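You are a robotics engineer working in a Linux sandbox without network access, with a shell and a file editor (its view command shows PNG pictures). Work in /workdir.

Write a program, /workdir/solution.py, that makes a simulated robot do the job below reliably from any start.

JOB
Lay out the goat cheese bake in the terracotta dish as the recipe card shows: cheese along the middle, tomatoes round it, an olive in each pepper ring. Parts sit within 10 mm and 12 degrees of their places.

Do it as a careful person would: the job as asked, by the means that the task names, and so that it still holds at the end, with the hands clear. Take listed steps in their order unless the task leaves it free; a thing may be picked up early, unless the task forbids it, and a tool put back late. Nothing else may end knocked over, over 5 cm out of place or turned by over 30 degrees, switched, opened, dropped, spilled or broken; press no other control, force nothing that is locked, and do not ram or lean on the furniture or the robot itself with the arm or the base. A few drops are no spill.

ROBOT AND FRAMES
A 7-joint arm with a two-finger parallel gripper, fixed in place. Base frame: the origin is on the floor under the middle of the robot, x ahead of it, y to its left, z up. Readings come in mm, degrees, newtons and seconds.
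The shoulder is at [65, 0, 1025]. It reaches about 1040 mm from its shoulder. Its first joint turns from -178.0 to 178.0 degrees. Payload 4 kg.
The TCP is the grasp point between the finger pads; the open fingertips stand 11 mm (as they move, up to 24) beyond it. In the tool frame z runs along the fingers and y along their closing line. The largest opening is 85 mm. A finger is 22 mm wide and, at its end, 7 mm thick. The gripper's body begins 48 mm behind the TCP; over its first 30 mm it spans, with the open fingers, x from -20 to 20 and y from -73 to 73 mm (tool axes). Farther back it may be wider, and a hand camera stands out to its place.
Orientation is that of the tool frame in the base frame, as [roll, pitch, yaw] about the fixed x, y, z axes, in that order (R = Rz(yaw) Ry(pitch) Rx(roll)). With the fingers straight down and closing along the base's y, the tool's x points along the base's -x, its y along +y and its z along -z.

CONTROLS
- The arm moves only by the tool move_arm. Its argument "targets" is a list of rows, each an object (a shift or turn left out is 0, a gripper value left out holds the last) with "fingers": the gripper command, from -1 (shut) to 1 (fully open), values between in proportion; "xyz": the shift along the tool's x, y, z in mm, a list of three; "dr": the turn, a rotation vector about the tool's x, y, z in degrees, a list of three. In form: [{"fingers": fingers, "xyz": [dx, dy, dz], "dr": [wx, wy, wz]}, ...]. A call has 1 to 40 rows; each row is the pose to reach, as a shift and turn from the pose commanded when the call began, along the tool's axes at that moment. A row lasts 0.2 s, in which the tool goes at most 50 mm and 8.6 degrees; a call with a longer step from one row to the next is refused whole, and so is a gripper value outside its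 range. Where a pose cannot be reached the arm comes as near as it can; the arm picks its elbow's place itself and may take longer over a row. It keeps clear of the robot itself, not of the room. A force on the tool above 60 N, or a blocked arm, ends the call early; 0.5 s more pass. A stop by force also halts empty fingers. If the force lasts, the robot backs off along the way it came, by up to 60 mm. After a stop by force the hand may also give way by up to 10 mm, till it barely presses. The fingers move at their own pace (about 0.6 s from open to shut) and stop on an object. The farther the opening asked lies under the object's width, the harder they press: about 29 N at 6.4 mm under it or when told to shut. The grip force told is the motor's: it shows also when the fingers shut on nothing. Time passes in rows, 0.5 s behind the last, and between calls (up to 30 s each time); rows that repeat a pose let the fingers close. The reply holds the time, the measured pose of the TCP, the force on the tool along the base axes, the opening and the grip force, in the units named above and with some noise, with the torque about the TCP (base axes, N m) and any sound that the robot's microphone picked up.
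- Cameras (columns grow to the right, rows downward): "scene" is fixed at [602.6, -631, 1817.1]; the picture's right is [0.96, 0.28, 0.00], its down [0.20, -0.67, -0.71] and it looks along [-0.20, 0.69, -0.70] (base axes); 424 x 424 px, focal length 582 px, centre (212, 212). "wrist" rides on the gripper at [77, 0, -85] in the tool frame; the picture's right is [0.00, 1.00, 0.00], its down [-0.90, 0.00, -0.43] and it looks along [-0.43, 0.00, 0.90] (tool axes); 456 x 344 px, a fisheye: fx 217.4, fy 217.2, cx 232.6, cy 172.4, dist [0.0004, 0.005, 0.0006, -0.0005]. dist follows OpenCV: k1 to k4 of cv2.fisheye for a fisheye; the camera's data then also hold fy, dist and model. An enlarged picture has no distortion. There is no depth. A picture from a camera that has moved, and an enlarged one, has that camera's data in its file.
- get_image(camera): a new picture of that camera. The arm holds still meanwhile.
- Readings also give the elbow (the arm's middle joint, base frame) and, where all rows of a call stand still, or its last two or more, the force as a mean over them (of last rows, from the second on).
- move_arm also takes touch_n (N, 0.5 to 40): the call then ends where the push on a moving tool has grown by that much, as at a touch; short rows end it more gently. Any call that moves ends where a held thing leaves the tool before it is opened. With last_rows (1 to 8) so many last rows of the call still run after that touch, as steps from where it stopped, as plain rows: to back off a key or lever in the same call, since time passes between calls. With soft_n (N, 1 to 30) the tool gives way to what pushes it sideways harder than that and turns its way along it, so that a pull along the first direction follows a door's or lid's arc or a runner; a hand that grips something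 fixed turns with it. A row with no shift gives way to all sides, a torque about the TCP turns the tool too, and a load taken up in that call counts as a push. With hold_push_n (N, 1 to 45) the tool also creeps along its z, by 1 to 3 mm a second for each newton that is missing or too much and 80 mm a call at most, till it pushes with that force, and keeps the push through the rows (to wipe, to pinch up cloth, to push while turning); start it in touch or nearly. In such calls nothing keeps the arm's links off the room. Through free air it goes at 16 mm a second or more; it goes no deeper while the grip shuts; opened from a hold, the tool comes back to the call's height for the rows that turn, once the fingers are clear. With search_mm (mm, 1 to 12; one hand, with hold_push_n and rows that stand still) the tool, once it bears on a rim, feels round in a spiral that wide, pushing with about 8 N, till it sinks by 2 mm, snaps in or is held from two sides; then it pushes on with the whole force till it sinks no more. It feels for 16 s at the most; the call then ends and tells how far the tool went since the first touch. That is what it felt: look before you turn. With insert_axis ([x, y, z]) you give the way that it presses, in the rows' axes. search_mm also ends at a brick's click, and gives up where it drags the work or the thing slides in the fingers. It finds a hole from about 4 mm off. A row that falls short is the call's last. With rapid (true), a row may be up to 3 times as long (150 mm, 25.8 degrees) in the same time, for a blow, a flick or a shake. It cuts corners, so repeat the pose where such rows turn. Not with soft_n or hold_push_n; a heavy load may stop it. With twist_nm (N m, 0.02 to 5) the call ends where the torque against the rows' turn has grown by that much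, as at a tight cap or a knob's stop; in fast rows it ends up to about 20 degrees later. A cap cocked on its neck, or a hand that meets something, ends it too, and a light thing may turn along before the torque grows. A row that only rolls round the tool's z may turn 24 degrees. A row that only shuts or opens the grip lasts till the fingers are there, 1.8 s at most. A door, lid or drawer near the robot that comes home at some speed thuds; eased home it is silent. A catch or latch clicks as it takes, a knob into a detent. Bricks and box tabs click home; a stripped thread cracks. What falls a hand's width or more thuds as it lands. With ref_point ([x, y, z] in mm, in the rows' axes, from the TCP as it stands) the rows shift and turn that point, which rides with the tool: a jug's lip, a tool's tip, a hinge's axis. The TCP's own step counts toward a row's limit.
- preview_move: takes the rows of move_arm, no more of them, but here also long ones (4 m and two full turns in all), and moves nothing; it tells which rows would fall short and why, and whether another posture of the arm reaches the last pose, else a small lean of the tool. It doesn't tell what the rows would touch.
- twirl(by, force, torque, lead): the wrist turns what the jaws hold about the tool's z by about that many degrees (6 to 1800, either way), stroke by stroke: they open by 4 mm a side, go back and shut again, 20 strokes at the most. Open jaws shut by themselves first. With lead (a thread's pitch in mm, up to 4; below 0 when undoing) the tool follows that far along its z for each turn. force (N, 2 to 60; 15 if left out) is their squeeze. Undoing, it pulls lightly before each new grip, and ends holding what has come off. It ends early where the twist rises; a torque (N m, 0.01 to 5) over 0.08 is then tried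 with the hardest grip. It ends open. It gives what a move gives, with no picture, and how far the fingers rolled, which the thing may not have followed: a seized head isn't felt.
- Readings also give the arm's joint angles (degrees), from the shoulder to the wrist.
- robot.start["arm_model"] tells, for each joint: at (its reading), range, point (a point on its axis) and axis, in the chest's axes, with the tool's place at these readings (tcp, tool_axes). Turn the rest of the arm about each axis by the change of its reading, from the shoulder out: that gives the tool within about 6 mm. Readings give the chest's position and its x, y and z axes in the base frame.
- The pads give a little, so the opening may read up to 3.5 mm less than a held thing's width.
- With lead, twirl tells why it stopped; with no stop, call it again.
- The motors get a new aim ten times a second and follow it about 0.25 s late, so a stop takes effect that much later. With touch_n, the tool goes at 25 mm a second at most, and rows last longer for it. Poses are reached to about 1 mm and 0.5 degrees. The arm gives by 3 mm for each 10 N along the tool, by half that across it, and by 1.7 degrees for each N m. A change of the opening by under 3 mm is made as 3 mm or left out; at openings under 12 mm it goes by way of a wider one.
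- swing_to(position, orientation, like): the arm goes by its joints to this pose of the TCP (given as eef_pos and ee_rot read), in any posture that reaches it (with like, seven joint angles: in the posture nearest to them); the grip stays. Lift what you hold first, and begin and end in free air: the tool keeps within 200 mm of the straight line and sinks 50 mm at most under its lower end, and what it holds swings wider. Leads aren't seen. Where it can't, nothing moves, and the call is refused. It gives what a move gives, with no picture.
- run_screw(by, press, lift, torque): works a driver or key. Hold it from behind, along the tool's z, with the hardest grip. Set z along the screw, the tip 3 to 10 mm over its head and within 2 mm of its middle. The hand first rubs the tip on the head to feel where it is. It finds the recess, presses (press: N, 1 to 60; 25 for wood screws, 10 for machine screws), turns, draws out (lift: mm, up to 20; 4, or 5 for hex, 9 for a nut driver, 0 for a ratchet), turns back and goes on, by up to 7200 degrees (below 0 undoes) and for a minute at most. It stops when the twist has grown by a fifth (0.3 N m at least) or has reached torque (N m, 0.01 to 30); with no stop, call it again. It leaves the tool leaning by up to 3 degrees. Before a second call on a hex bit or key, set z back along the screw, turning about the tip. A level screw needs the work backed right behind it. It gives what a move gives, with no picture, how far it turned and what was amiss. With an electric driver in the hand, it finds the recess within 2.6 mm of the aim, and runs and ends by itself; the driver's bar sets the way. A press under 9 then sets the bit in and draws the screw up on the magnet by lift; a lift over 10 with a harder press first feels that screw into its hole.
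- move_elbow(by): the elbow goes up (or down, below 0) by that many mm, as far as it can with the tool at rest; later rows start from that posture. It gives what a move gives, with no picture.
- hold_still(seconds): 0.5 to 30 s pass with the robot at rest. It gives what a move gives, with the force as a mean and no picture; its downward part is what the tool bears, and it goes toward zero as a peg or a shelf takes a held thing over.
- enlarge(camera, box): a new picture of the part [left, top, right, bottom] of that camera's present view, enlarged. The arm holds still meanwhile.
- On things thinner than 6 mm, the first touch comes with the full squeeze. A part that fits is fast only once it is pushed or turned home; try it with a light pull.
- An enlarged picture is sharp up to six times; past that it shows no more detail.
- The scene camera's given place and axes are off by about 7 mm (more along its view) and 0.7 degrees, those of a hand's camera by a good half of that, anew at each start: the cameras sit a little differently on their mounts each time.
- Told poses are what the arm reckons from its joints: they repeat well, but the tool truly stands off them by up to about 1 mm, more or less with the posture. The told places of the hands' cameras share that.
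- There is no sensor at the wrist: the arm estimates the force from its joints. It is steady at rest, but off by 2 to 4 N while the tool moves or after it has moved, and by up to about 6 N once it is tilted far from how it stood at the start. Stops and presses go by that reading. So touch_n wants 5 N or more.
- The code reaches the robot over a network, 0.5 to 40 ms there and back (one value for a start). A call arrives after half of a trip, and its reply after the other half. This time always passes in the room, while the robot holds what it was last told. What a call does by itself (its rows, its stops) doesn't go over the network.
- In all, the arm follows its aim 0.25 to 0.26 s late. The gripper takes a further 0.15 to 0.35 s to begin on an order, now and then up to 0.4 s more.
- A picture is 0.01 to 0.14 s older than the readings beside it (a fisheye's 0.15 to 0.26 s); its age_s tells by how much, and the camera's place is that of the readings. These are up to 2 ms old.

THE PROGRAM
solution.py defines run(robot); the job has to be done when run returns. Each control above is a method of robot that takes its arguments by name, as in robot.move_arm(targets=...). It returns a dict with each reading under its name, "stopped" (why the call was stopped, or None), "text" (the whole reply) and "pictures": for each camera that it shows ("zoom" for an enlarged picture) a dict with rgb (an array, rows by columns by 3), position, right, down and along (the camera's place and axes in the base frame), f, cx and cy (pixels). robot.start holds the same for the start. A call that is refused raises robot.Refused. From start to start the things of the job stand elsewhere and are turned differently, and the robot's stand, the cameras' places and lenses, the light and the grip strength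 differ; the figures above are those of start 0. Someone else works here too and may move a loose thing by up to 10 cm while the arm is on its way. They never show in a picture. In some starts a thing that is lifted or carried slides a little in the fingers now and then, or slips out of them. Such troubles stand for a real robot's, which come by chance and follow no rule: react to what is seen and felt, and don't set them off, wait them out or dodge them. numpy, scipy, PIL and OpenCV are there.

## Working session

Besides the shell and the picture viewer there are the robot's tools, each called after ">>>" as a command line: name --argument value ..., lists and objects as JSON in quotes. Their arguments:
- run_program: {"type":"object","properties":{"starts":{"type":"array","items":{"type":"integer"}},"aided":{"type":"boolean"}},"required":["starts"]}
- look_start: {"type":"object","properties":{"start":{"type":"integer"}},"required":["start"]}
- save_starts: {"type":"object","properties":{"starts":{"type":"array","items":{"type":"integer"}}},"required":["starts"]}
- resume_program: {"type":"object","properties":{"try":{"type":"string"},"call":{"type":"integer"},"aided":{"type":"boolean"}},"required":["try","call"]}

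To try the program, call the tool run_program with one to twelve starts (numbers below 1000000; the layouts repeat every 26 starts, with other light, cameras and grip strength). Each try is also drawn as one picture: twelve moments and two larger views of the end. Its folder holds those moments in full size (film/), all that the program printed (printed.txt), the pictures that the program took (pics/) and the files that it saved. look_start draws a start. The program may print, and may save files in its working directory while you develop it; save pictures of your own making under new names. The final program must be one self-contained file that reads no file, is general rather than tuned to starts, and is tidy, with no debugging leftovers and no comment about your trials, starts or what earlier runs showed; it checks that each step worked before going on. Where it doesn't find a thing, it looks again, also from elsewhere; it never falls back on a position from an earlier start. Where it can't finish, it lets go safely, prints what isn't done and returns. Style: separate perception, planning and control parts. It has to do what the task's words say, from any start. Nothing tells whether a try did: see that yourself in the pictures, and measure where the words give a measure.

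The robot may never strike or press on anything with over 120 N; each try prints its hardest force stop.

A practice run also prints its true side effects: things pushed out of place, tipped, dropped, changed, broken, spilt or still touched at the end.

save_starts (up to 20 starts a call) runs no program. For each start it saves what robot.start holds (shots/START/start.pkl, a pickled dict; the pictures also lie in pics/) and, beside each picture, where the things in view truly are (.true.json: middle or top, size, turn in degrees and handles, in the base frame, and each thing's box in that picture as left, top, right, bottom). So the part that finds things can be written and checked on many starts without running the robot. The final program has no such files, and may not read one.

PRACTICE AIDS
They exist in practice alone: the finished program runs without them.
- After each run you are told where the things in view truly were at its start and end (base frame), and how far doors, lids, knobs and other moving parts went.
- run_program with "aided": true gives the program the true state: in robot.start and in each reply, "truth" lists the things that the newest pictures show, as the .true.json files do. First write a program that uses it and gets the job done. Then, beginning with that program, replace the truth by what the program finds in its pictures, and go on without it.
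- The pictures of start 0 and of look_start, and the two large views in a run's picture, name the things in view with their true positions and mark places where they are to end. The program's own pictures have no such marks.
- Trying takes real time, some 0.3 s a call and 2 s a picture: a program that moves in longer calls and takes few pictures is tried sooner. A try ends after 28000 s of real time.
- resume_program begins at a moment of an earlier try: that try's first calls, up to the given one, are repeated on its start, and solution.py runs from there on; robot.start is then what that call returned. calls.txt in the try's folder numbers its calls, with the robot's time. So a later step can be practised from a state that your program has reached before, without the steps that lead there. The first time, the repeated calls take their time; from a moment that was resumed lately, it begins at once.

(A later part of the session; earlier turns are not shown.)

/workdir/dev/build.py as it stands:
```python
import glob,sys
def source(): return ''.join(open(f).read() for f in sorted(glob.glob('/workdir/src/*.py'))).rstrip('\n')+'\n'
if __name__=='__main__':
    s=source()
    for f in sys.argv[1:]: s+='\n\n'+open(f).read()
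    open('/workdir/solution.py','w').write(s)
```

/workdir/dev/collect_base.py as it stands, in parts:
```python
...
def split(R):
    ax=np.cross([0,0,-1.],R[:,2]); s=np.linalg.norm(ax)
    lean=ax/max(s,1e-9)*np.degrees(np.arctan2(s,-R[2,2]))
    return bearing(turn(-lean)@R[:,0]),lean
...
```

```bash
cd /workdir && python3 dev/build.py && cat > dev/lint.py <<'E'
import ast,re,collections
s=open('/workdir/solution.py').read()
t=ast.parse(s)
print('lines',s.count('\n'),'max',max(map(len,s.split('\n'))))
words=collections.Counter(re.findall(r'[A-Za-z_][A-Za-z_0-9]*',s))
defs=set()
for n in ast.walk(t):
    if isinstance(n,(ast.FunctionDef,ast.ClassDef)): defs.add(n.name)
    if isinstance(n,ast.Name) and isinstance(n.ctx,ast.Store): defs.add(n.id)
    if isinstance(n,ast.Attribute) and isinstance(n.ctx,ast.Store): defs.add(n.attr)
    if isinstance(n,ast.alias): defs.add(n.asname or n.name)
    if isinstance(n,ast.arg): defs.add(n.arg)
print('once:',sorted(d for d in defs if words[d]==1))
print([l for l in s.split('\n') if re.search(r'open\(|pickle|truth|start \d|debug',l)])
E
python3 dev/lint.py; diff dev/final_v9.py solution.py; cp solution.py dev/final_v10.py; rm -rf dev/src_v10; cp -r src dev/src_v10
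```

```text
lines 1871 max 100
once: ['__matmul__', '__str__']
[]
391,397c391,403
<     def patches(self, mask, radius):
<         """The outlines of the mask's patches, without anything thinner than two radii."""
<         solid = self.morph(ndimage.binary_fill_holes(mask), cv2.MORPH_OPEN, radius)
<         contours, _ = cv2.findContours(solid.astype(np.uint8), cv2.RETR_EXTERNAL,
<                                        cv2.CHAIN_APPROX_NONE)
<         return [self.points[cells[:, 0, 1], cells[:, 0, 0], :2].astype(np.float32)
<                 for cells in contours if len(cells) > 20]
---
>     def outlined(self, image, distance, least):
>         """The level frame in which the image best fills an outline, or None if the score
>         is too low. distance(frame, points) tells how far points lie outside the outline."""
>         image, points = image[::2, ::2].astype(np.float32), self.points[::2, ::2].reshape(-1, 3)
>         cells = grid(*[np.arange(-52, 53)] * 2, [0])[:, [1, 0, 2]] * 2 * TopView.CELL
>         best, frame = least, None
>         for yaw in range(0, 180, 3):
>             outside = distance(Frame.level(0, 0, 0, yaw), cells).reshape(105, 105)
>             border = -np.sign(outside) * (np.abs(outside) < 14)
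>             scores = cv2.filter2D(image, -1, 2 * border / np.abs(border).sum())
>             if scores.max() > best:
>                 best, frame = scores.max(), Frame.level(*points[scores.argmax()], yaw)
>         return frame
444c450
<     """The frame of the dish, a large red oval, or None. The frame lies on the table."""
---
>     """The frame of the dish's rim, a large red oval, or None. Some of it may be hidden."""
446,450c452,453
<     for patch in top.patches(top.shown & (top.tones @ [1, -0.5, 0] > 0.16), 40):
<         (x, y), (width, length), angle = cv2.fitEllipse(cv2.convexHull(patch))
<         if np.abs(np.array([length, width]) / 2 - DISH_RADII).max() < 30:
<             return Frame.level(x, y, TABLE_Z, angle + 90)
<     return None
---
>     red = np.where(top.shown, ramp(top.tones @ [1, -0.5, 0], 0.06, 0.22), 0.5)
>     return top.outlined(red, rim_distance, 0.5)
457,466c460
<     pale, points = pale[::2, ::2].astype(np.float32), top.points[::2, ::2]
<     cells = grid(*[np.arange(-52, 53)] * 2, [0])[:, [1, 0, 2]] * 2 * TopView.CELL
<     best, board = 0.25, None
<     for yaw in range(0, 180, 3):
<         outside = (np.abs(cells @ turn(UP * yaw))[:, :2] - BOARD_SIZE / 2).max(1).reshape(105, 105)
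<         border = -np.sign(outside) * (np.abs(outside) < 14)
<         scores = cv2.filter2D(pale, -1, 2 * border / np.abs(border).sum())
<         if scores.max() > best:
<             best, board = scores.max(), Frame.level(*points.reshape(-1, 3)[scores.argmax()], yaw)
<     return board
---
>     return top.outlined(pale, board_distance, 0.25)
751c745
<                              np.array([10, 10, 5.0]), (8, 4, 2), 0.5)
---
>                              np.array([10, 10, 5.0]), (12, 8, 8, 4, 4, 2), 0.5)
771c765,766
<     values, support = settle(DISH, views, lambda *_: rim_shape, guess, doubt, (12, 8, 5, 3, 2), 0.5,
---
>     reaches = (20, 16, 12, 12, 8, 8, 5, 5, 3, 2)
>     values, support = settle(DISH, views, lambda *_: rim_shape, guess, doubt, reaches, 0.5,
839c834
< LEAST_STRETCH, MOST_STRETCH = 280.0, 722.0
---
> LEAST_STRETCH, MOST_STRETCH, FAR_OFF = 280.0, 722.0, 800.0
1038a1034,1048
> def reaching_grips(kind):
>     """The ways to hold a part that lies far off: the hand leans well over, and the lower
>     corners of the pads pass beneath the part's middle, close to the table."""
>     length, breadth, height = SIZE[kind]
>     found = []
>     for angle, pitch in product(range(0, SYMMETRY[kind], 90 if kind == TOMATO else 15),
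>                                 (-48, -40, -32, 32, 40, 48)):
>         axes = turn(UP * (angle + 90)) @ FINGERS_DOWN @ turn([0, pitch, 0])
>         width = np.linalg.norm(heading(angle) * [length, breadth, 0])
>         inset = min(height / 2 - 1.5, 12) / (abs(axes[2, 0]) + abs(axes[2, 2]))
>         offset = [np.copysign(11 - inset, axes[2, 0]), 0, inset - fingertip(width)]
>         found.append(Grip(Frame(axes @ offset, axes), width, 8 + 6 * (width / breadth - 1)))
>     return found
> 
> 
1043c1053,1054
<     return cross_grips(part.kind, skew=True) + (end_grips() if part.kind == TOMATO else [])
---
>     return (cross_grips(part.kind, skew=True) + (end_grips() if part.kind == TOMATO else [])
>             + (reaching_grips(part.kind) if spacing(part.centre, SHOULDER) > FAR_OFF else []))
1434,1437c1445,1448
<         """Look for the dish in front of the card, then farther afield."""
<         for back, across in ((-250, 0), (-280, 150), (-280, -150), (-380, 0),
<                              (-250, 350), (-250, -350)):
<             spot = self.card.outer([back, across, 0])
---
>         """Look for the dish where it was last seen, in front of the card, and farther afield."""
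>         spots = self.card.outer([(-250, 0, 0), (-280, 150, 0), (-280, -150, 0), (-380, 0, 0),
>                                  (-250, 350, 0), (-250, -350, 0)])
>         for spot in [self.dish.origin, *spots] if self.dish else spots:
1446c1457,1458
<         """Of the dish's two ends, +x stays the same one: at first the right or far one."""
---
>         """The dish's frame lies on the table. Of the two ends, +x stays the same one: at
>         first the right or far one."""
1448c1460
<         self.dish = Frame.level(*dish.origin, wanted + wrap(dish.yaw - wanted, 180))
---
>         self.dish = Frame.level(*dish.origin[:2], TABLE_Z, wanted + wrap(dish.yaw - wanted, 180))
1452c1464
<         for _ in range(3):
---
>         for least_support in (self.SURE_FIT, self.SURE_FIT, self.FAINT_FIT):
1459c1471
<             if support > self.SURE_FIT:
---
>             if support > least_support:
```

>>> run_program --starts '[75,76,77,78,79,80,81,82,83,84,85,86]' --aided false

```text
start 75: the program ran to its end; ended at 667 s after 464 calls; force stops 0; side effects: none; picture: runs/077_start75/film.png
truly, at the start (base frame, mm): terracotta dish middle [352.0, 397.0, 762.0], turned 61.0 degrees; plum tomato middle [-3.0, 612.0, 760.0], turned 50.0 degrees; plum tomato middle [63.0, 551.0, 760.0], turned 57.0 degrees; plum tomato middle [55.0, 675.0, 760.0], turned 54.0 degrees; plum tomato middle [121.0, 614.0, 760.0], turned 41.0 degrees; plum tomato middle [112.0, 737.0, 760.0], turned 43.0 degrees; plum tomato middle [179.0, 676.0, 760.0], turned 56.0 degrees; goat cheese round middle [371.0, 91.0, 756.0], turned 142.0 degrees; pepper ring middle [671.0, 135.0, 757.0], turned 35.0 degrees; black olive middle [290.0, 136.0, 748.0], turned -100.0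 degrees; goat cheese round middle [564.0, 170.0, 762.0], turned -88.0 degrees; pepper ring middle [754.0, 227.0, 745.0], turned 8.0 degrees; black olive middle [417.0, 134.0, 760.0], turned -40.0 degrees; goat cheese round middle [659.0, 257.0, 750.0], turned 80.0 degrees; pepper ring middle [599.0, 37.0, 757.0], turned -144.0 degrees; black olive middle [424.0, 34.0, 748.0], turned -6.0 degrees
truly, at the end (base frame, mm): terracotta dish middle [352.0, 397.0, 762.0], turned 61.0 degrees; plum tomato middle [407.0, 368.0, 768.0], turned 61.0 degrees; plum tomato middle [340.0, 490.0, 768.0], turned 44.0 degrees; plum tomato middle [432.0, 437.0, 768.0], turned 78.0 degrees; plum tomato middle [362.0, 308.0, 768.0], turned 44.0 degrees; plum tomato middle [295.0, 427.0, 768.0], turned 61.0 degrees; plum tomato middle [270.0, 358.0, 768.0], turned 78.0 degrees; goat cheese round middle [352.0, 399.0, 761.0], turned 177.0 degrees; pepper ring middle [381.0, 451.0, 776.0], turned 51.0 degrees; black olive middle [380.0, 449.0, 780.0], turned -118.0 degrees; goat cheese round middle [382.0, 451.0, 761.0], turned -42.0 degrees; pepper ring middle [324.0, 345.0, 776.0], turned 39.0 degrees; black olive middle [324.0, 343.0, 780.0], turned 60.0 degrees; goat cheese round middle [325.0, 345.0, 761.0], turned 97.0 degrees; pepper ring middle [354.0, 398.0, 776.0], turned -71.0 degrees; black olive middle [354.0, 400.0, 780.0], turned 61.0 degrees
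Trying again: the tomato has moved.
Trying again: the tomato slipped out.
The bake is laid out.

start 76: the program ran to its end; ended at 605 s after 421 calls; force stops 0; side effects: none; picture: runs/077_start76/film.png
truly, at the start (base frame, mm): terracotta dish middle [442.0, 421.0, 762.0], turned 59.0 degrees; plum tomato middle [135.0, 621.0, 760.0], turned 40.0 degrees; plum tomato middle [189.0, 549.0, 760.0], turned 46.0 degrees; plum tomato middle [203.0, 672.0, 760.0], turned 44.0 degrees; plum tomato middle [257.0, 600.0, 760.0], turned 30.0 degrees; plum tomato middle [271.0, 723.0, 760.0], turned 32.0 degrees; plum tomato middle [325.0, 651.0, 760.0], turned 46.0 degrees; goat cheese round middle [683.0, 28.0, 762.0], turned 2.0 degrees; pepper ring middle [748.0, 141.0, 757.0], turned 77.0 degrees; black olive middle [759.0, -17.0, 748.0], turned -62.0 degrees; goat cheese round middle [832.0, 225.0, 750.0], turned -46.0 degrees; pepper ring middle [556.0, 23.0, 745.0], turned -127.0 degrees; black olive middle [648.0, 158.0, 760.0], turned -153.0 degrees; goat cheese round middle [660.0, 263.0, 762.0], turned -12.0 degrees; pepper ring middle [517.0, 101.0, 754.0], turned -25.0 degrees; black olive middle [723.0, -57.0, 748.0], turned -38.0 degrees
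truly, at the end (base frame, mm): terracotta dish middle [442.0, 421.0, 762.0], turned 59.0 degrees; plum tomato middle [357.0, 384.0, 768.0], turned 76.0 degrees; plum tomato middle [389.0, 452.0, 768.0], turned 60.0 degrees; plum tomato middle [497.0, 389.0, 768.0], turned 59.0 degrees; plum tomato middle [449.0, 332.0, 768.0], turned 42.0 degrees; plum tomato middle [433.0, 513.0, 768.0], turned 43.0 degrees; plum tomato middle [522.0, 459.0, 768.0], turned 76.0 degrees; goat cheese round middle [472.0, 472.0, 761.0], turned 47.0 degrees; pepper ring middle [472.0, 472.0, 776.0], turned 91.0 degrees; black olive middle [442.0, 419.0, 780.0], turned 56.0 degrees; goat cheese round middle [412.0, 371.0, 761.0], turned -32.0 degrees; pepper ring middle [412.0, 368.0, 776.0], turned -50.0 degrees; black olive middle [412.0, 367.0, 780.0], turned -120.0 degrees; goat cheese round middle [442.0, 420.0, 761.0], turned 3.0 degrees; pepper ring middle [442.0, 421.0, 776.0], turned 8.0 degrees; black olive middle [473.0, 471.0, 780.0], turned 59.0 degrees
The bake is laid out.

start 77: the program ran to its end; ended at 852 s after 539 calls; force stops 0; side effects: none; picture: runs/077_start77/film.png
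truly, at the start (base frame, mm): terracotta dish middle [358.0, 360.0, 762.0], turned -128.0 degrees; plum tomato middle [79.0, 522.0, 760.0], turned 55.0 degrees; plum tomato middle [150.0, 467.0, 760.0], turned 62.0 degrees; plum tomato middle [131.0, 590.0, 760.0], turned 59.0 degrees; plum tomato middle [202.0, 535.0, 760.0], turned 46.0 degrees; plum tomato middle [183.0, 657.0, 760.0], turned 48.0 degrees; plum tomato middle [254.0, 602.0, 760.0], turned 61.0 degrees; goat cheese round middle [441.0, -5.0, 750.0], turned -10.0 degrees; pepper ring middle [532.0, -51.0, 755.0], turned -80.0 degrees; black olive middle [655.0, -106.0, 748.0], turned -52.0 degrees; goat cheese round middle [373.0, 57.0, 750.0], turned 173.0 degrees; pepper ring middle [547.0, 96.0, 757.0], turned -37.0 degrees; black olive middle [793.0, 144.0, 748.0], turned 42.0 degrees; goat cheese round middle [785.0, 6.0, 750.0], turned 103.0 degrees; pepper ring middle [651.0, 209.0, 757.0], turned 92.0 degrees; black olive middle [522.0, 176.0, 748.0], turned 63.0 degrees
truly, at the end (base frame, mm): terracotta dish middle [358.0, 360.0, 762.0], turned -128.0 degrees; plum tomato middle [364.0, 449.0, 768.0], turned 35.0 degrees; plum tomato middle [443.0, 387.0, 768.0], turned 68.0 degrees; plum tomato middle [409.0, 322.0, 768.0], turned 52.0 degrees; plum tomato middle [353.0, 271.0, 768.0], turned 35.0 degrees; plum tomato middle [270.0, 333.0, 768.0], turned 67.0 degrees; plum tomato middle [309.0, 399.0, 768.0], turned 52.0 degrees; goat cheese round middle [396.0, 409.0, 761.0], turned 27.0 degrees; pepper ring middle [322.0, 314.0, 776.0], turned -51.0 degrees; black olive middle [323.0, 316.0, 780.0], turned 47.0 degrees; goat cheese round middle [359.0, 361.0, 761.0], turned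 -149.0 degrees; pepper ring middle [396.0, 408.0, 776.0], turned -59.0 degrees; black olive middle [394.0, 408.0, 779.0], turned 56.0 degrees; goat cheese round middle [322.0, 314.0, 761.0], turned 156.0 degrees; pepper ring middle [359.0, 360.0, 776.0], turned 129.0 degrees; black olive middle [361.0, 359.0, 780.0], turned -127.0 degrees
Trying again: the tomato has moved.
Trying again: the olive slipped out.
The bake is laid out.

start 78: the program ran to its end; ended at 787 s after 505 calls; force stops 0; side effects: none; picture: runs/077_start78/film.png
truly, at the start (base frame, mm): terracotta dish middle [320.0, 467.0, 762.0], turned -2.0 degrees; plum tomato middle [-31.0, 642.0, 760.0], turned 48.0 degrees; plum tomato middle [33.0, 578.0, 760.0], turned 54.0 degrees; plum tomato middle [30.0, 702.0, 760.0], turned 51.0 degrees; plum tomato middle [93.0, 638.0, 760.0], turned 38.0 degrees; plum tomato middle [90.0, 762.0, 760.0], turned 40.0 degrees; plum tomato middle [153.0, 698.0, 760.0], turned 54.0 degrees; goat cheese round middle [662.0, 278.0, 750.0], turned 77.0 degrees; pepper ring middle [656.0, 55.0, 745.0], turned 20.0 degrees; black olive middle [571.0, 33.0, 748.0], turned -62.0 degrees; goat cheese round middle [233.0, 198.0, 750.0], turned 47.0 degrees; pepper ring middle [300.0, 151.0, 745.0], turned -64.0 degrees; black olive middle [403.0, 34.0, 748.0], turned 169.0 degrees; goat cheese round middle [450.0, 93.0, 762.0], turned -122.0 degrees; pepper ring middle [400.0, 161.0, 757.0], turned -20.0 degrees; black olive middle [539.0, 345.0, 749.0], turned -11.0 degrees
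truly, at the end (base frame, mm): terracotta dish middle [320.0, 467.0, 762.0], turned -2.0 degrees; plum tomato middle [317.0, 405.0, 768.0], turned -2.0 degrees; plum tomato middle [397.0, 517.0, 768.0], turned -19.0 degrees; plum tomato middle [322.0, 530.0, 768.0], turned -2.0 degrees; plum tomato middle [247.0, 523.0, 768.0], turned 13.0 degrees; plum tomato middle [243.0, 421.0, 768.0], turned -20.0 degrees; plum tomato middle [392.0, 412.0, 768.0], turned 12.0 degrees; goat cheese round middle [260.0, 468.0, 761.0], turned 120.0 degrees; pepper ring middle [380.0, 464.0, 776.0], turned 76.0 degrees; black olive middle [380.0, 465.0, 780.0], turned -5.0 degrees; goat cheese round middle [320.0, 467.0, 761.0], turned 45.0 degrees; pepper ring middle [261.0, 469.0, 776.0], turned -21.0 degrees; black olive middle [259.0, 469.0, 780.0], turned 179.0 degrees; goat cheese round middle [378.0, 460.0, 761.0], turned -109.0 degrees; pepper ring middle [320.0, 466.0, 776.0], turned -7.0 degrees; black olive middle [320.0, 467.0, 780.0], turned -1.0 degrees
Trying again: the tomato has moved.
The bake is laid out.

start 79: the program ran to its end; ended at 680 s after 468 calls; force stops 0; side effects: none; picture: runs/077_start79/film.png
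truly, at the start (base frame, mm): terracotta dish middle [259.0, 515.0, 762.0], turned 48.0 degrees; plum tomato middle [-42.0, 643.0, 760.0], turned 66.0 degrees; plum tomato middle [37.0, 601.0, 760.0], turned 72.0 degrees; plum tomato middle [-3.0, 718.0, 760.0], turned 69.0 degrees; plum tomato middle [77.0, 677.0, 760.0], turned 56.0 degrees; plum tomato middle [36.0, 794.0, 760.0], turned 58.0 degrees; plum tomato middle [116.0, 752.0, 760.0], turned 72.0 degrees; goat cheese round middle [318.0, 223.0, 750.0], turned 55.0 degrees; pepper ring middle [600.0, 19.0, 745.0], turned 2.0 degrees; black olive middle [641.0, 298.0, 760.0], turned -78.0 degrees; goat cheese round middle [417.0, 89.0, 750.0], turned 107.0 degrees; pepper ring middle [356.0, 374.0, 745.0], turned 71.0 degrees; black olive middle [734.0, 219.0, 748.0], turned 60.0 degrees; goat cheese round middle [434.0, 263.0, 762.0], turned 88.0 degrees; pepper ring middle [745.0, 423.0, 745.0], turned -41.0 degrees; black olive middle [506.0, 310.0, 760.0], turned 11.0 degrees
truly, at the end (base frame, mm): terracotta dish middle [259.0, 514.0, 762.0], turned 48.0 degrees; plum tomato middle [306.0, 471.0, 768.0], turned 47.0 degrees; plum tomato middle [348.0, 535.0, 768.0], turned 64.0 degrees; plum tomato middle [271.0, 602.0, 768.0], turned 31.0 degrees; plum tomato middle [213.0, 555.0, 768.0], turned 48.0 degrees; plum tomato middle [246.0, 424.0, 768.0], turned 30.0 degrees; plum tomato middle [170.0, 497.0, 768.0], turned 64.0 degrees; goat cheese round middle [260.0, 515.0, 761.0], turned 88.0 degrees; pepper ring middle [260.0, 515.0, 776.0], turned 65.0 degrees; black olive middle [260.0, 514.0, 780.0], turned -134.0 degrees; goat cheese round middle [219.0, 471.0, 761.0], turned 170.0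 degrees; pepper ring middle [300.0, 558.0, 776.0], turned 133.0 degrees; black olive middle [301.0, 559.0, 780.0], turned 54.0 degrees; goat cheese round middle [300.0, 558.0, 761.0], turned 121.0 degrees; pepper ring middle [219.0, 470.0, 776.0], turned 5.0 degrees; black olive middle [218.0, 471.0, 780.0], turned 47.0 degrees
The bake is laid out.

start 80: the program ran to its end; ended at 849 s after 547 calls; force stops 0; side effects: none; picture: runs/077_start80/film.png
truly, at the start (base frame, mm): terracotta dish middle [352.0, 500.0, 762.0], turned 136.0 degrees; plum tomato middle [-30.0, 700.0, 760.0], turned 32.0 degrees; plum tomato middle [14.0, 622.0, 760.0], turned 39.0 degrees; plum tomato middle [45.0, 742.0, 760.0], turned 36.0 degrees; plum tomato middle [88.0, 663.0, 760.0], turned 22.0 degrees; plum tomato middle [119.0, 783.0, 760.0], turned 24.0 degrees; plum tomato middle [163.0, 704.0, 760.0], turned 38.0 degrees; goat cheese round middle [550.0, 302.0, 762.0], turned -5.0 degrees; pepper ring middle [299.0, 322.0, 745.0], turned 28.0 degrees; black olive middle [308.0, 204.0, 748.0], turned -129.0 degrees; goat cheese round middle [578.0, 182.0, 762.0], turned 32.0 degrees; pepper ring middle [701.0, 110.0, 745.0], turned 99.0 degrees; black olive middle [432.0, 320.0, 748.0], turned 47.0 degrees; goat cheese round middle [482.0, 226.0, 762.0], turned -148.0 degrees; pepper ring middle [767.0, 301.0, 745.0], turned 133.0 degrees; black olive middle [418.0, 104.0, 748.0], turned -94.0 degrees
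truly, at the end (base frame, mm): terracotta dish middle [352.0, 500.0, 762.0], turned 136.0 degrees; plum tomato middle [308.0, 456.0, 768.0], turned -45.0 degrees; plum tomato middle [440.0, 486.0, 768.0], turned -61.0 degrees; plum tomato middle [335.0, 590.0, 768.0], turned -27.0 degrees; plum tomato middle [395.0, 546.0, 768.0], turned -45.0 degrees; plum tomato middle [264.0, 516.0, 768.0], turned -61.0 degrees; plum tomato middle [370.0, 413.0, 768.0], turned -29.0 degrees; goat cheese round middle [310.0, 541.0, 761.0], turned 26.0 degrees; pepper ring middle [395.0, 458.0, 776.0], turned 14.0 degrees; black olive middle [395.0, 458.0, 780.0], turned -44.0 degrees; goat cheese round middle [352.0, 500.0, 761.0], turned 109.0 degrees; pepper ring middle [309.0, 543.0, 776.0], turned -139.0 degrees; black olive middle [309.0, 543.0, 780.0], turned -43.0 degrees; goat cheese round middle [396.0, 460.0, 761.0], turned -87.0 degrees; pepper ring middle [353.0, 501.0, 776.0], turned 164.0 degrees; black olive middle [353.0, 502.0, 780.0], turned -44.0 degrees
Trying again: the tomato slipped out.
The bake is laid out.

start 81: the program ran to its end; ended at 728 s after 473 calls; force stops 0; side effects: none; picture: runs/077_start81/film.png
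truly, at the start (base frame, mm): terracotta dish middle [370.0, 382.0, 762.0], turned -44.0 degrees; plum tomato middle [68.0, 653.0, 760.0], turned 34.0 degrees; plum tomato middle [114.0, 575.0, 760.0], turned 40.0 degrees; plum tomato middle [141.0, 696.0, 760.0], turned 37.0 degrees; plum tomato middle [187.0, 618.0, 760.0], turned 24.0 degrees; plum tomato middle [215.0, 739.0, 760.0], turned 26.0 degrees; plum tomato middle [260.0, 662.0, 760.0], turned 40.0 degrees; goat cheese round middle [300.0, 170.0, 750.0], turned 109.0 degrees; pepper ring middle [584.0, 292.0, 752.0], turned 131.0 degrees; black olive middle [646.0, 261.0, 748.0], turned 37.0 degrees; goat cheese round middle [615.0, -45.0, 757.0], turned -70.0 degrees; pepper ring middle [554.0, 184.0, 757.0], turned 96.0 degrees; black olive middle [431.0, 85.0, 760.0], turned 136.0 degrees; goat cheese round middle [776.0, 148.0, 750.0], turned 149.0 degrees; pepper ring middle [713.0, 226.0, 745.0], turned -80.0 degrees; black olive middle [745.0, 53.0, 748.0], turned -55.0 degrees
truly, at the end (base frame, mm): terracotta dish middle [370.0, 382.0, 762.0], turned -44.0 degrees; plum tomato middle [387.0, 295.0, 768.0], turned -28.0 degrees; plum tomato middle [352.0, 470.0, 768.0], turned -29.0 degrees; plum tomato middle [461.0, 370.0, 768.0], turned -60.0 degrees; plum tomato middle [413.0, 427.0, 768.0], turned -44.0 degrees; plum tomato middle [328.0, 339.0, 768.0], turned -46.0 degrees; plum tomato middle [281.0, 397.0, 768.0], turned -61.0 degrees; goat cheese round middle [370.0, 382.0, 761.0], turned 156.0 degrees; pepper ring middle [370.0, 381.0, 776.0], turned 85.0 degrees; black olive middle [370.0, 380.0, 780.0], turned 133.0 degrees; goat cheese round middle [413.0, 340.0, 761.0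], turned -53.0 degrees; pepper ring middle [414.0, 340.0, 776.0], turned 127.0 degrees; black olive middle [326.0, 424.0, 780.0], turned -44.0 degrees; goat cheese round middle [327.0, 424.0, 761.0], turned -165.0 degrees; pepper ring middle [326.0, 423.0, 776.0], turned -35.0 degrees; black olive middle [413.0, 340.0, 780.0], turned -45.0 degrees
Trying again: the fingers did not get hold of the cheese round.
Trying again: no cheese round lies where one was seen.
The bake is laid out.

start 82: the program ran to its end; ended at 705 s after 458 calls; force stops 0; side effects: none; picture: runs/077_start82/film.png
truly, at the start (base frame, mm): terracotta dish middle [375.0, 366.0, 762.0], turned -41.0 degrees; plum tomato middle [70.0, 563.0, 760.0], turned 59.0 degrees; plum tomato middle [145.0, 513.0, 760.0], turned 66.0 degrees; plum tomato middle [117.0, 634.0, 760.0], turned 63.0 degrees; plum tomato middle [192.0, 584.0, 760.0], turned 50.0 degrees; plum tomato middle [164.0, 704.0, 760.0], turned 52.0 degrees; plum tomato middle [239.0, 655.0, 760.0], turned 65.0 degrees; goat cheese round middle [581.0, -60.0, 762.0], turned -108.0 degrees; pepper ring middle [584.0, 82.0, 757.0], turned -71.0 degrees; black olive middle [676.0, -5.0, 748.0], turned 71.0 degrees; goat cheese round middle [386.0, 34.0, 750.0], turned -89.0 degrees; pepper ring middle [671.0, 168.0, 757.0], turned -164.0 degrees; black olive middle [742.0, 180.0, 748.0], turned -42.0 degrees; goat cheese round middle [744.0, 75.0, 758.0], turned 171.0 degrees; pepper ring middle [474.0, 53.0, 757.0], turned 66.0 degrees; black olive middle [531.0, 122.0, 760.0], turned 179.0 degrees
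truly, at the end (base frame, mm): terracotta dish middle [374.0, 366.0, 762.0], turned -41.0 degrees; plum tomato middle [397.0, 279.0, 768.0], turned -25.0 degrees; plum tomato middle [466.0, 358.0, 768.0], turned -59.0 degrees; plum tomato middle [351.0, 452.0, 768.0], turned -25.0 degrees; plum tomato middle [416.0, 414.0, 768.0], turned -41.0 degrees; plum tomato middle [333.0, 318.0, 768.0], turned -41.0 degrees; plum tomato middle [285.0, 374.0, 768.0], turned -58.0 degrees; goat cheese round middle [374.0, 368.0, 761.0], turned -13.0 degrees; pepper ring middle [420.0, 328.0, 776.0], turned -37.0 degrees; black olive middle [373.0, 364.0, 780.0], turned 134.0 degrees; goat cheese round middle [330.0, 406.0, 761.0], turned -39.0 degrees; pepper ring middle [329.0, 406.0, 776.0], turned -114.0 degrees; black olive middle [422.0, 326.0, 780.0], turned -41.0 degrees; goat cheese round middle [419.0, 327.0, 761.0], turned -98.0 degrees; pepper ring middle [374.0, 366.0, 776.0], turned 120.0 degrees; black olive middle [330.0, 407.0, 780.0], turned -41.0 degrees
The bake is laid out.

start 83: the program ran to its end; ended at 710 s after 464 calls; force stops 0; side effects: none; picture: runs/077_start83/film.png
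truly, at the start (base frame, mm): terracotta dish middle [317.0, 329.0, 762.0], turned 149.0 degrees; plum tomato middle [48.0, 630.0, 760.0], turned 41.0 degrees; plum tomato middle [104.0, 559.0, 760.0], turned 48.0 degrees; plum tomato middle [115.0, 682.0, 760.0], turned 45.0 degrees; plum tomato middle [170.0, 612.0, 760.0], turned 32.0 degrees; plum tomato middle [181.0, 735.0, 760.0], turned 33.0 degrees; plum tomato middle [237.0, 664.0, 760.0], turned 47.0 degrees; goat cheese round middle [670.0, -44.0, 750.0], turned -177.0 degrees; pepper ring middle [777.0, 152.0, 745.0], turned 94.0 degrees; black olive middle [651.0, 225.0, 748.0], turned 89.0 degrees; goat cheese round middle [531.0, -82.0, 756.0], turned -160.0 degrees; pepper ring middle [428.0, 20.0, 745.0], turned 95.0 degrees; black olive middle [580.0, 76.0, 760.0], turned -23.0 degrees; goat cheese round middle [510.0, 92.0, 762.0], turned -180.0 degrees; pepper ring middle [651.0, 325.0, 745.0], turned 117.0 degrees; black olive middle [547.0, 38.0, 760.0], turned -27.0 degrees
truly, at the end (base frame, mm): terracotta dish middle [317.0, 329.0, 762.0], turned 149.0 degrees; plum tomato middle [284.0, 278.0, 768.0], turned -31.0 degrees; plum tomato middle [280.0, 411.0, 768.0], turned -16.0 degrees; plum tomato middle [405.0, 335.0, 768.0], turned -49.0 degrees; plum tomato middle [349.0, 383.0, 768.0], turned -31.0 degrees; plum tomato middle [227.0, 325.0, 768.0], turned -48.0 degrees; plum tomato middle [353.0, 247.0, 768.0], turned -16.0 degrees; goat cheese round middle [266.0, 361.0, 761.0], turned -118.0 degrees; pepper ring middle [266.0, 362.0, 776.0], turned 137.0 degrees; black olive middle [371.0, 298.0, 780.0], turned -29.0 degrees; goat cheese round middle [316.0, 333.0, 761.0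], turned -102.0 degrees; pepper ring middle [317.0, 330.0, 776.0], turned 108.0 degrees; black olive middle [268.0, 361.0, 780.0], turned -32.0 degrees; goat cheese round middle [368.0, 298.0, 761.0], turned 179.0 degrees; pepper ring middle [369.0, 298.0, 776.0], turned 145.0 degrees; black olive middle [317.0, 329.0, 780.0], turned -33.0 degrees
The bake is laid out.

start 84: the program ran to its end; ended at 622 s after 417 calls; force stops 0; side effects: none; picture: runs/077_start84/film.png
truly, at the start (base frame, mm): terracotta dish middle [443.0, 419.0, 762.0], turned 56.0 degrees; plum tomato middle [146.0, 624.0, 760.0], turned 45.0 degrees; plum tomato middle [206.0, 557.0, 760.0], turned 52.0 degrees; plum tomato middle [208.0, 681.0, 760.0], turned 49.0 degrees; plum tomato middle [269.0, 614.0, 760.0], turned 36.0 degrees; plum tomato middle [271.0, 738.0, 760.0], turned 38.0 degrees; plum tomato middle [332.0, 672.0, 760.0], turned 51.0 degrees; goat cheese round middle [442.0, 134.0, 750.0], turned 167.0 degrees; pepper ring middle [693.0, 397.0, 745.0], turned 88.0 degrees; black olive middle [704.0, 30.0, 760.0], turned 142.0 degrees; goat cheese round middle [798.0, 220.0, 750.0], turned 98.0 degrees; pepper ring middle [762.0, -18.0, 745.0], turned 167.0 degrees; black olive middle [506.0, 117.0, 760.0], turned -129.0 degrees; goat cheese round middle [653.0, 271.0, 762.0], turned 85.0 degrees; pepper ring middle [683.0, 156.0, 757.0], turned -147.0 degrees; black olive middle [540.0, 244.0, 748.0], turned -86.0 degrees
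truly, at the end (base frame, mm): terracotta dish middle [443.0, 419.0, 762.0], turned 56.0 degrees; plum tomato middle [358.0, 385.0, 768.0], turned 73.0 degrees; plum tomato middle [527.0, 453.0, 768.0], turned 72.0 degrees; plum tomato middle [440.0, 510.0, 768.0], turned 39.0 degrees; plum tomato middle [498.0, 384.0, 768.0], turned 56.0 degrees; plum tomato middle [445.0, 330.0, 768.0], turned 38.0 degrees; plum tomato middle [392.0, 454.0, 768.0], turned 56.0 degrees; goat cheese round middle [443.0, 418.0, 761.0], turned -166.0 degrees; pepper ring middle [409.0, 368.0, 776.0], turned 115.0 degrees; black olive middle [410.0, 365.0, 780.0], turned -126.0 degrees; goat cheese round middle [415.0, 367.0, 761.0], turned 94.0 degrees; pepper ring middle [443.0, 418.0, 776.0], turned -152.0 degrees; black olive middle [445.0, 417.0, 780.0], turned -123.0 degrees; goat cheese round middle [475.0, 467.0, 761.0], turned 98.0 degrees; pepper ring middle [477.0, 468.0, 776.0], turned -152.0 degrees; black olive middle [477.0, 469.0, 780.0], turned -124.0 degrees
The bake is laid out.

start 85: the program ran to its end; ended at 1112 s after 710 calls; force stops 0; side effects: none; picture: runs/077_start85/film.png
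truly, at the start (base frame, mm): terracotta dish middle [337.0, 441.0, 762.0], turned -123.0 degrees; plum tomato middle [9.0, 649.0, 760.0], turned 40.0 degrees; plum tomato middle [63.0, 577.0, 760.0], turned 47.0 degrees; plum tomato middle [77.0, 700.0, 760.0], turned 44.0 degrees; plum tomato middle [131.0, 628.0, 760.0], turned 30.0 degrees; plum tomato middle [145.0, 752.0, 760.0], turned 32.0 degrees; plum tomato middle [199.0, 680.0, 760.0], turned 46.0 degrees; goat cheese round middle [430.0, 79.0, 750.0], turned 88.0 degrees; pepper ring middle [467.0, 240.0, 757.0], turned 146.0 degrees; black olive middle [552.0, 25.0, 748.0], turned -32.0 degrees; goat cheese round middle [652.0, 321.0, 756.0], turned 129.0 degrees; pepper ring middle [577.0, 113.0, 757.0], turned 62.0 degrees; black olive middle [670.0, 153.0, 749.0], turned 8.0 degrees; goat cheese round middle [585.0, 409.0, 750.0], turned 14.0 degrees; pepper ring middle [663.0, 236.0, 757.0], turned -154.0 degrees; black olive middle [483.0, 344.0, 748.0], turned -73.0 degrees
truly, at the end (base frame, mm): terracotta dish middle [337.0, 440.0, 762.0], turned -123.0 degrees; plum tomato middle [392.0, 405.0, 768.0], turned 58.0 degrees; plum tomato middle [340.0, 350.0, 768.0], turned 40.0 degrees; plum tomato middle [285.0, 473.0, 768.0], turned 56.0 degrees; plum tomato middle [420.0, 474.0, 768.0], turned 72.0 degrees; plum tomato middle [253.0, 406.0, 768.0], turned 76.0 degrees; plum tomato middle [333.0, 533.0, 768.0], turned 40.0 degrees; goat cheese round middle [368.0, 489.0, 761.0], turned 130.0 degrees; pepper ring middle [369.0, 489.0, 776.0], turned 143.0 degrees; black olive middle [305.0, 391.0, 780.0], turned 56.0 degrees; goat cheese round middle [338.0, 441.0, 761.0], turned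 139.0 degrees; pepper ring middle [338.0, 441.0, 776.0], turned 103.0 degrees; black olive middle [369.0, 486.0, 780.0], turned 57.0 degrees; goat cheese round middle [308.0, 389.0, 761.0], turned 26.0 degrees; pepper ring middle [306.0, 390.0, 776.0], turned -49.0 degrees; black olive middle [340.0, 442.0, 780.0], turned 58.0 degrees
Trying again: the dish has moved.
Trying again: the dish has moved.
Trying again: the dish has moved.
Trying again: the dish has moved.
Trying again: the dish has moved.
Trying again: the tomato at (-74, 51) in the dish is not there.
Trying again: the dish has moved.
Trying again: the dish has moved.
The bake is laid out.

start 86: the program ran to its end; ended at 719 s after 465 calls; force stops 0; side effects: none; picture: runs/077_start86/film.png
truly, at the start (base frame, mm): terracotta dish middle [360.0, 432.0, 762.0], turned -56.0 degrees; plum tomato middle [-19.0, 614.0, 760.0], turned 40.0 degrees; plum tomato middle [35.0, 543.0, 760.0], turned 47.0 degrees; plum tomato middle [48.0, 666.0, 760.0], turned 44.0 degrees; plum tomato middle [103.0, 594.0, 760.0], turned 31.0 degrees; plum tomato middle [116.0, 717.0, 760.0], turned 33.0 degrees; plum tomato middle [170.0, 646.0, 760.0], turned 46.0 degrees; goat cheese round middle [178.0, 280.0, 750.0], turned -154.0 degrees; pepper ring middle [314.0, 178.0, 745.0], turned -59.0 degrees; black olive middle [591.0, 318.0, 748.0], turned 25.0 degrees; goat cheese round middle [500.0, -62.0, 750.0], turned 121.0 degrees; pepper ring middle [491.0, 182.0, 757.0], turned 90.0 degrees; black olive middle [552.0, 39.0, 760.0], turned 61.0 degrees; goat cheese round middle [646.0, 278.0, 750.0], turned 104.0 degrees; pepper ring middle [392.0, 47.0, 745.0], turned 126.0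 degrees; black olive middle [508.0, 109.0, 760.0], turned -69.0 degrees
truly, at the end (base frame, mm): terracotta dish middle [360.0, 432.0, 762.0], turned -56.0 degrees; plum tomato middle [275.0, 466.0, 768.0], turned -73.0 degrees; plum tomato middle [442.0, 401.0, 768.0], turned -74.0 degrees; plum tomato middle [358.0, 343.0, 768.0], turned -39.0 degrees; plum tomato middle [359.0, 522.0, 768.0], turned -40.0 degrees; plum tomato middle [412.0, 470.0, 768.0], turned -57.0 degrees; plum tomato middle [307.0, 398.0, 768.0], turned -56.0 degrees; goat cheese round middle [360.0, 432.0, 761.0], turned -149.0 degrees; pepper ring middle [393.0, 382.0, 776.0], turned -68.0 degrees; black olive middle [394.0, 383.0, 780.0], turned 125.0 degrees; goat cheese round middle [391.0, 382.0, 761.0], turned -174.0 degrees; pepper ring middle [360.0, 432.0, 776.0], turned 140.0 degrees; black olive middle [327.0, 482.0, 780.0], turned 125.0 degrees; goat cheese round middle [327.0, 482.0, 761.0], turned 140.0 degrees; pepper ring middle [327.0, 482.0, 776.0], turned 175.0 degrees; black olive middle [361.0, 431.0, 780.0], turned 125.0 degrees
Trying again: the fingers did not get hold of the pepper ring.
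Trying again: no pepper ring lies where one was seen.
The bake is laid out.
```

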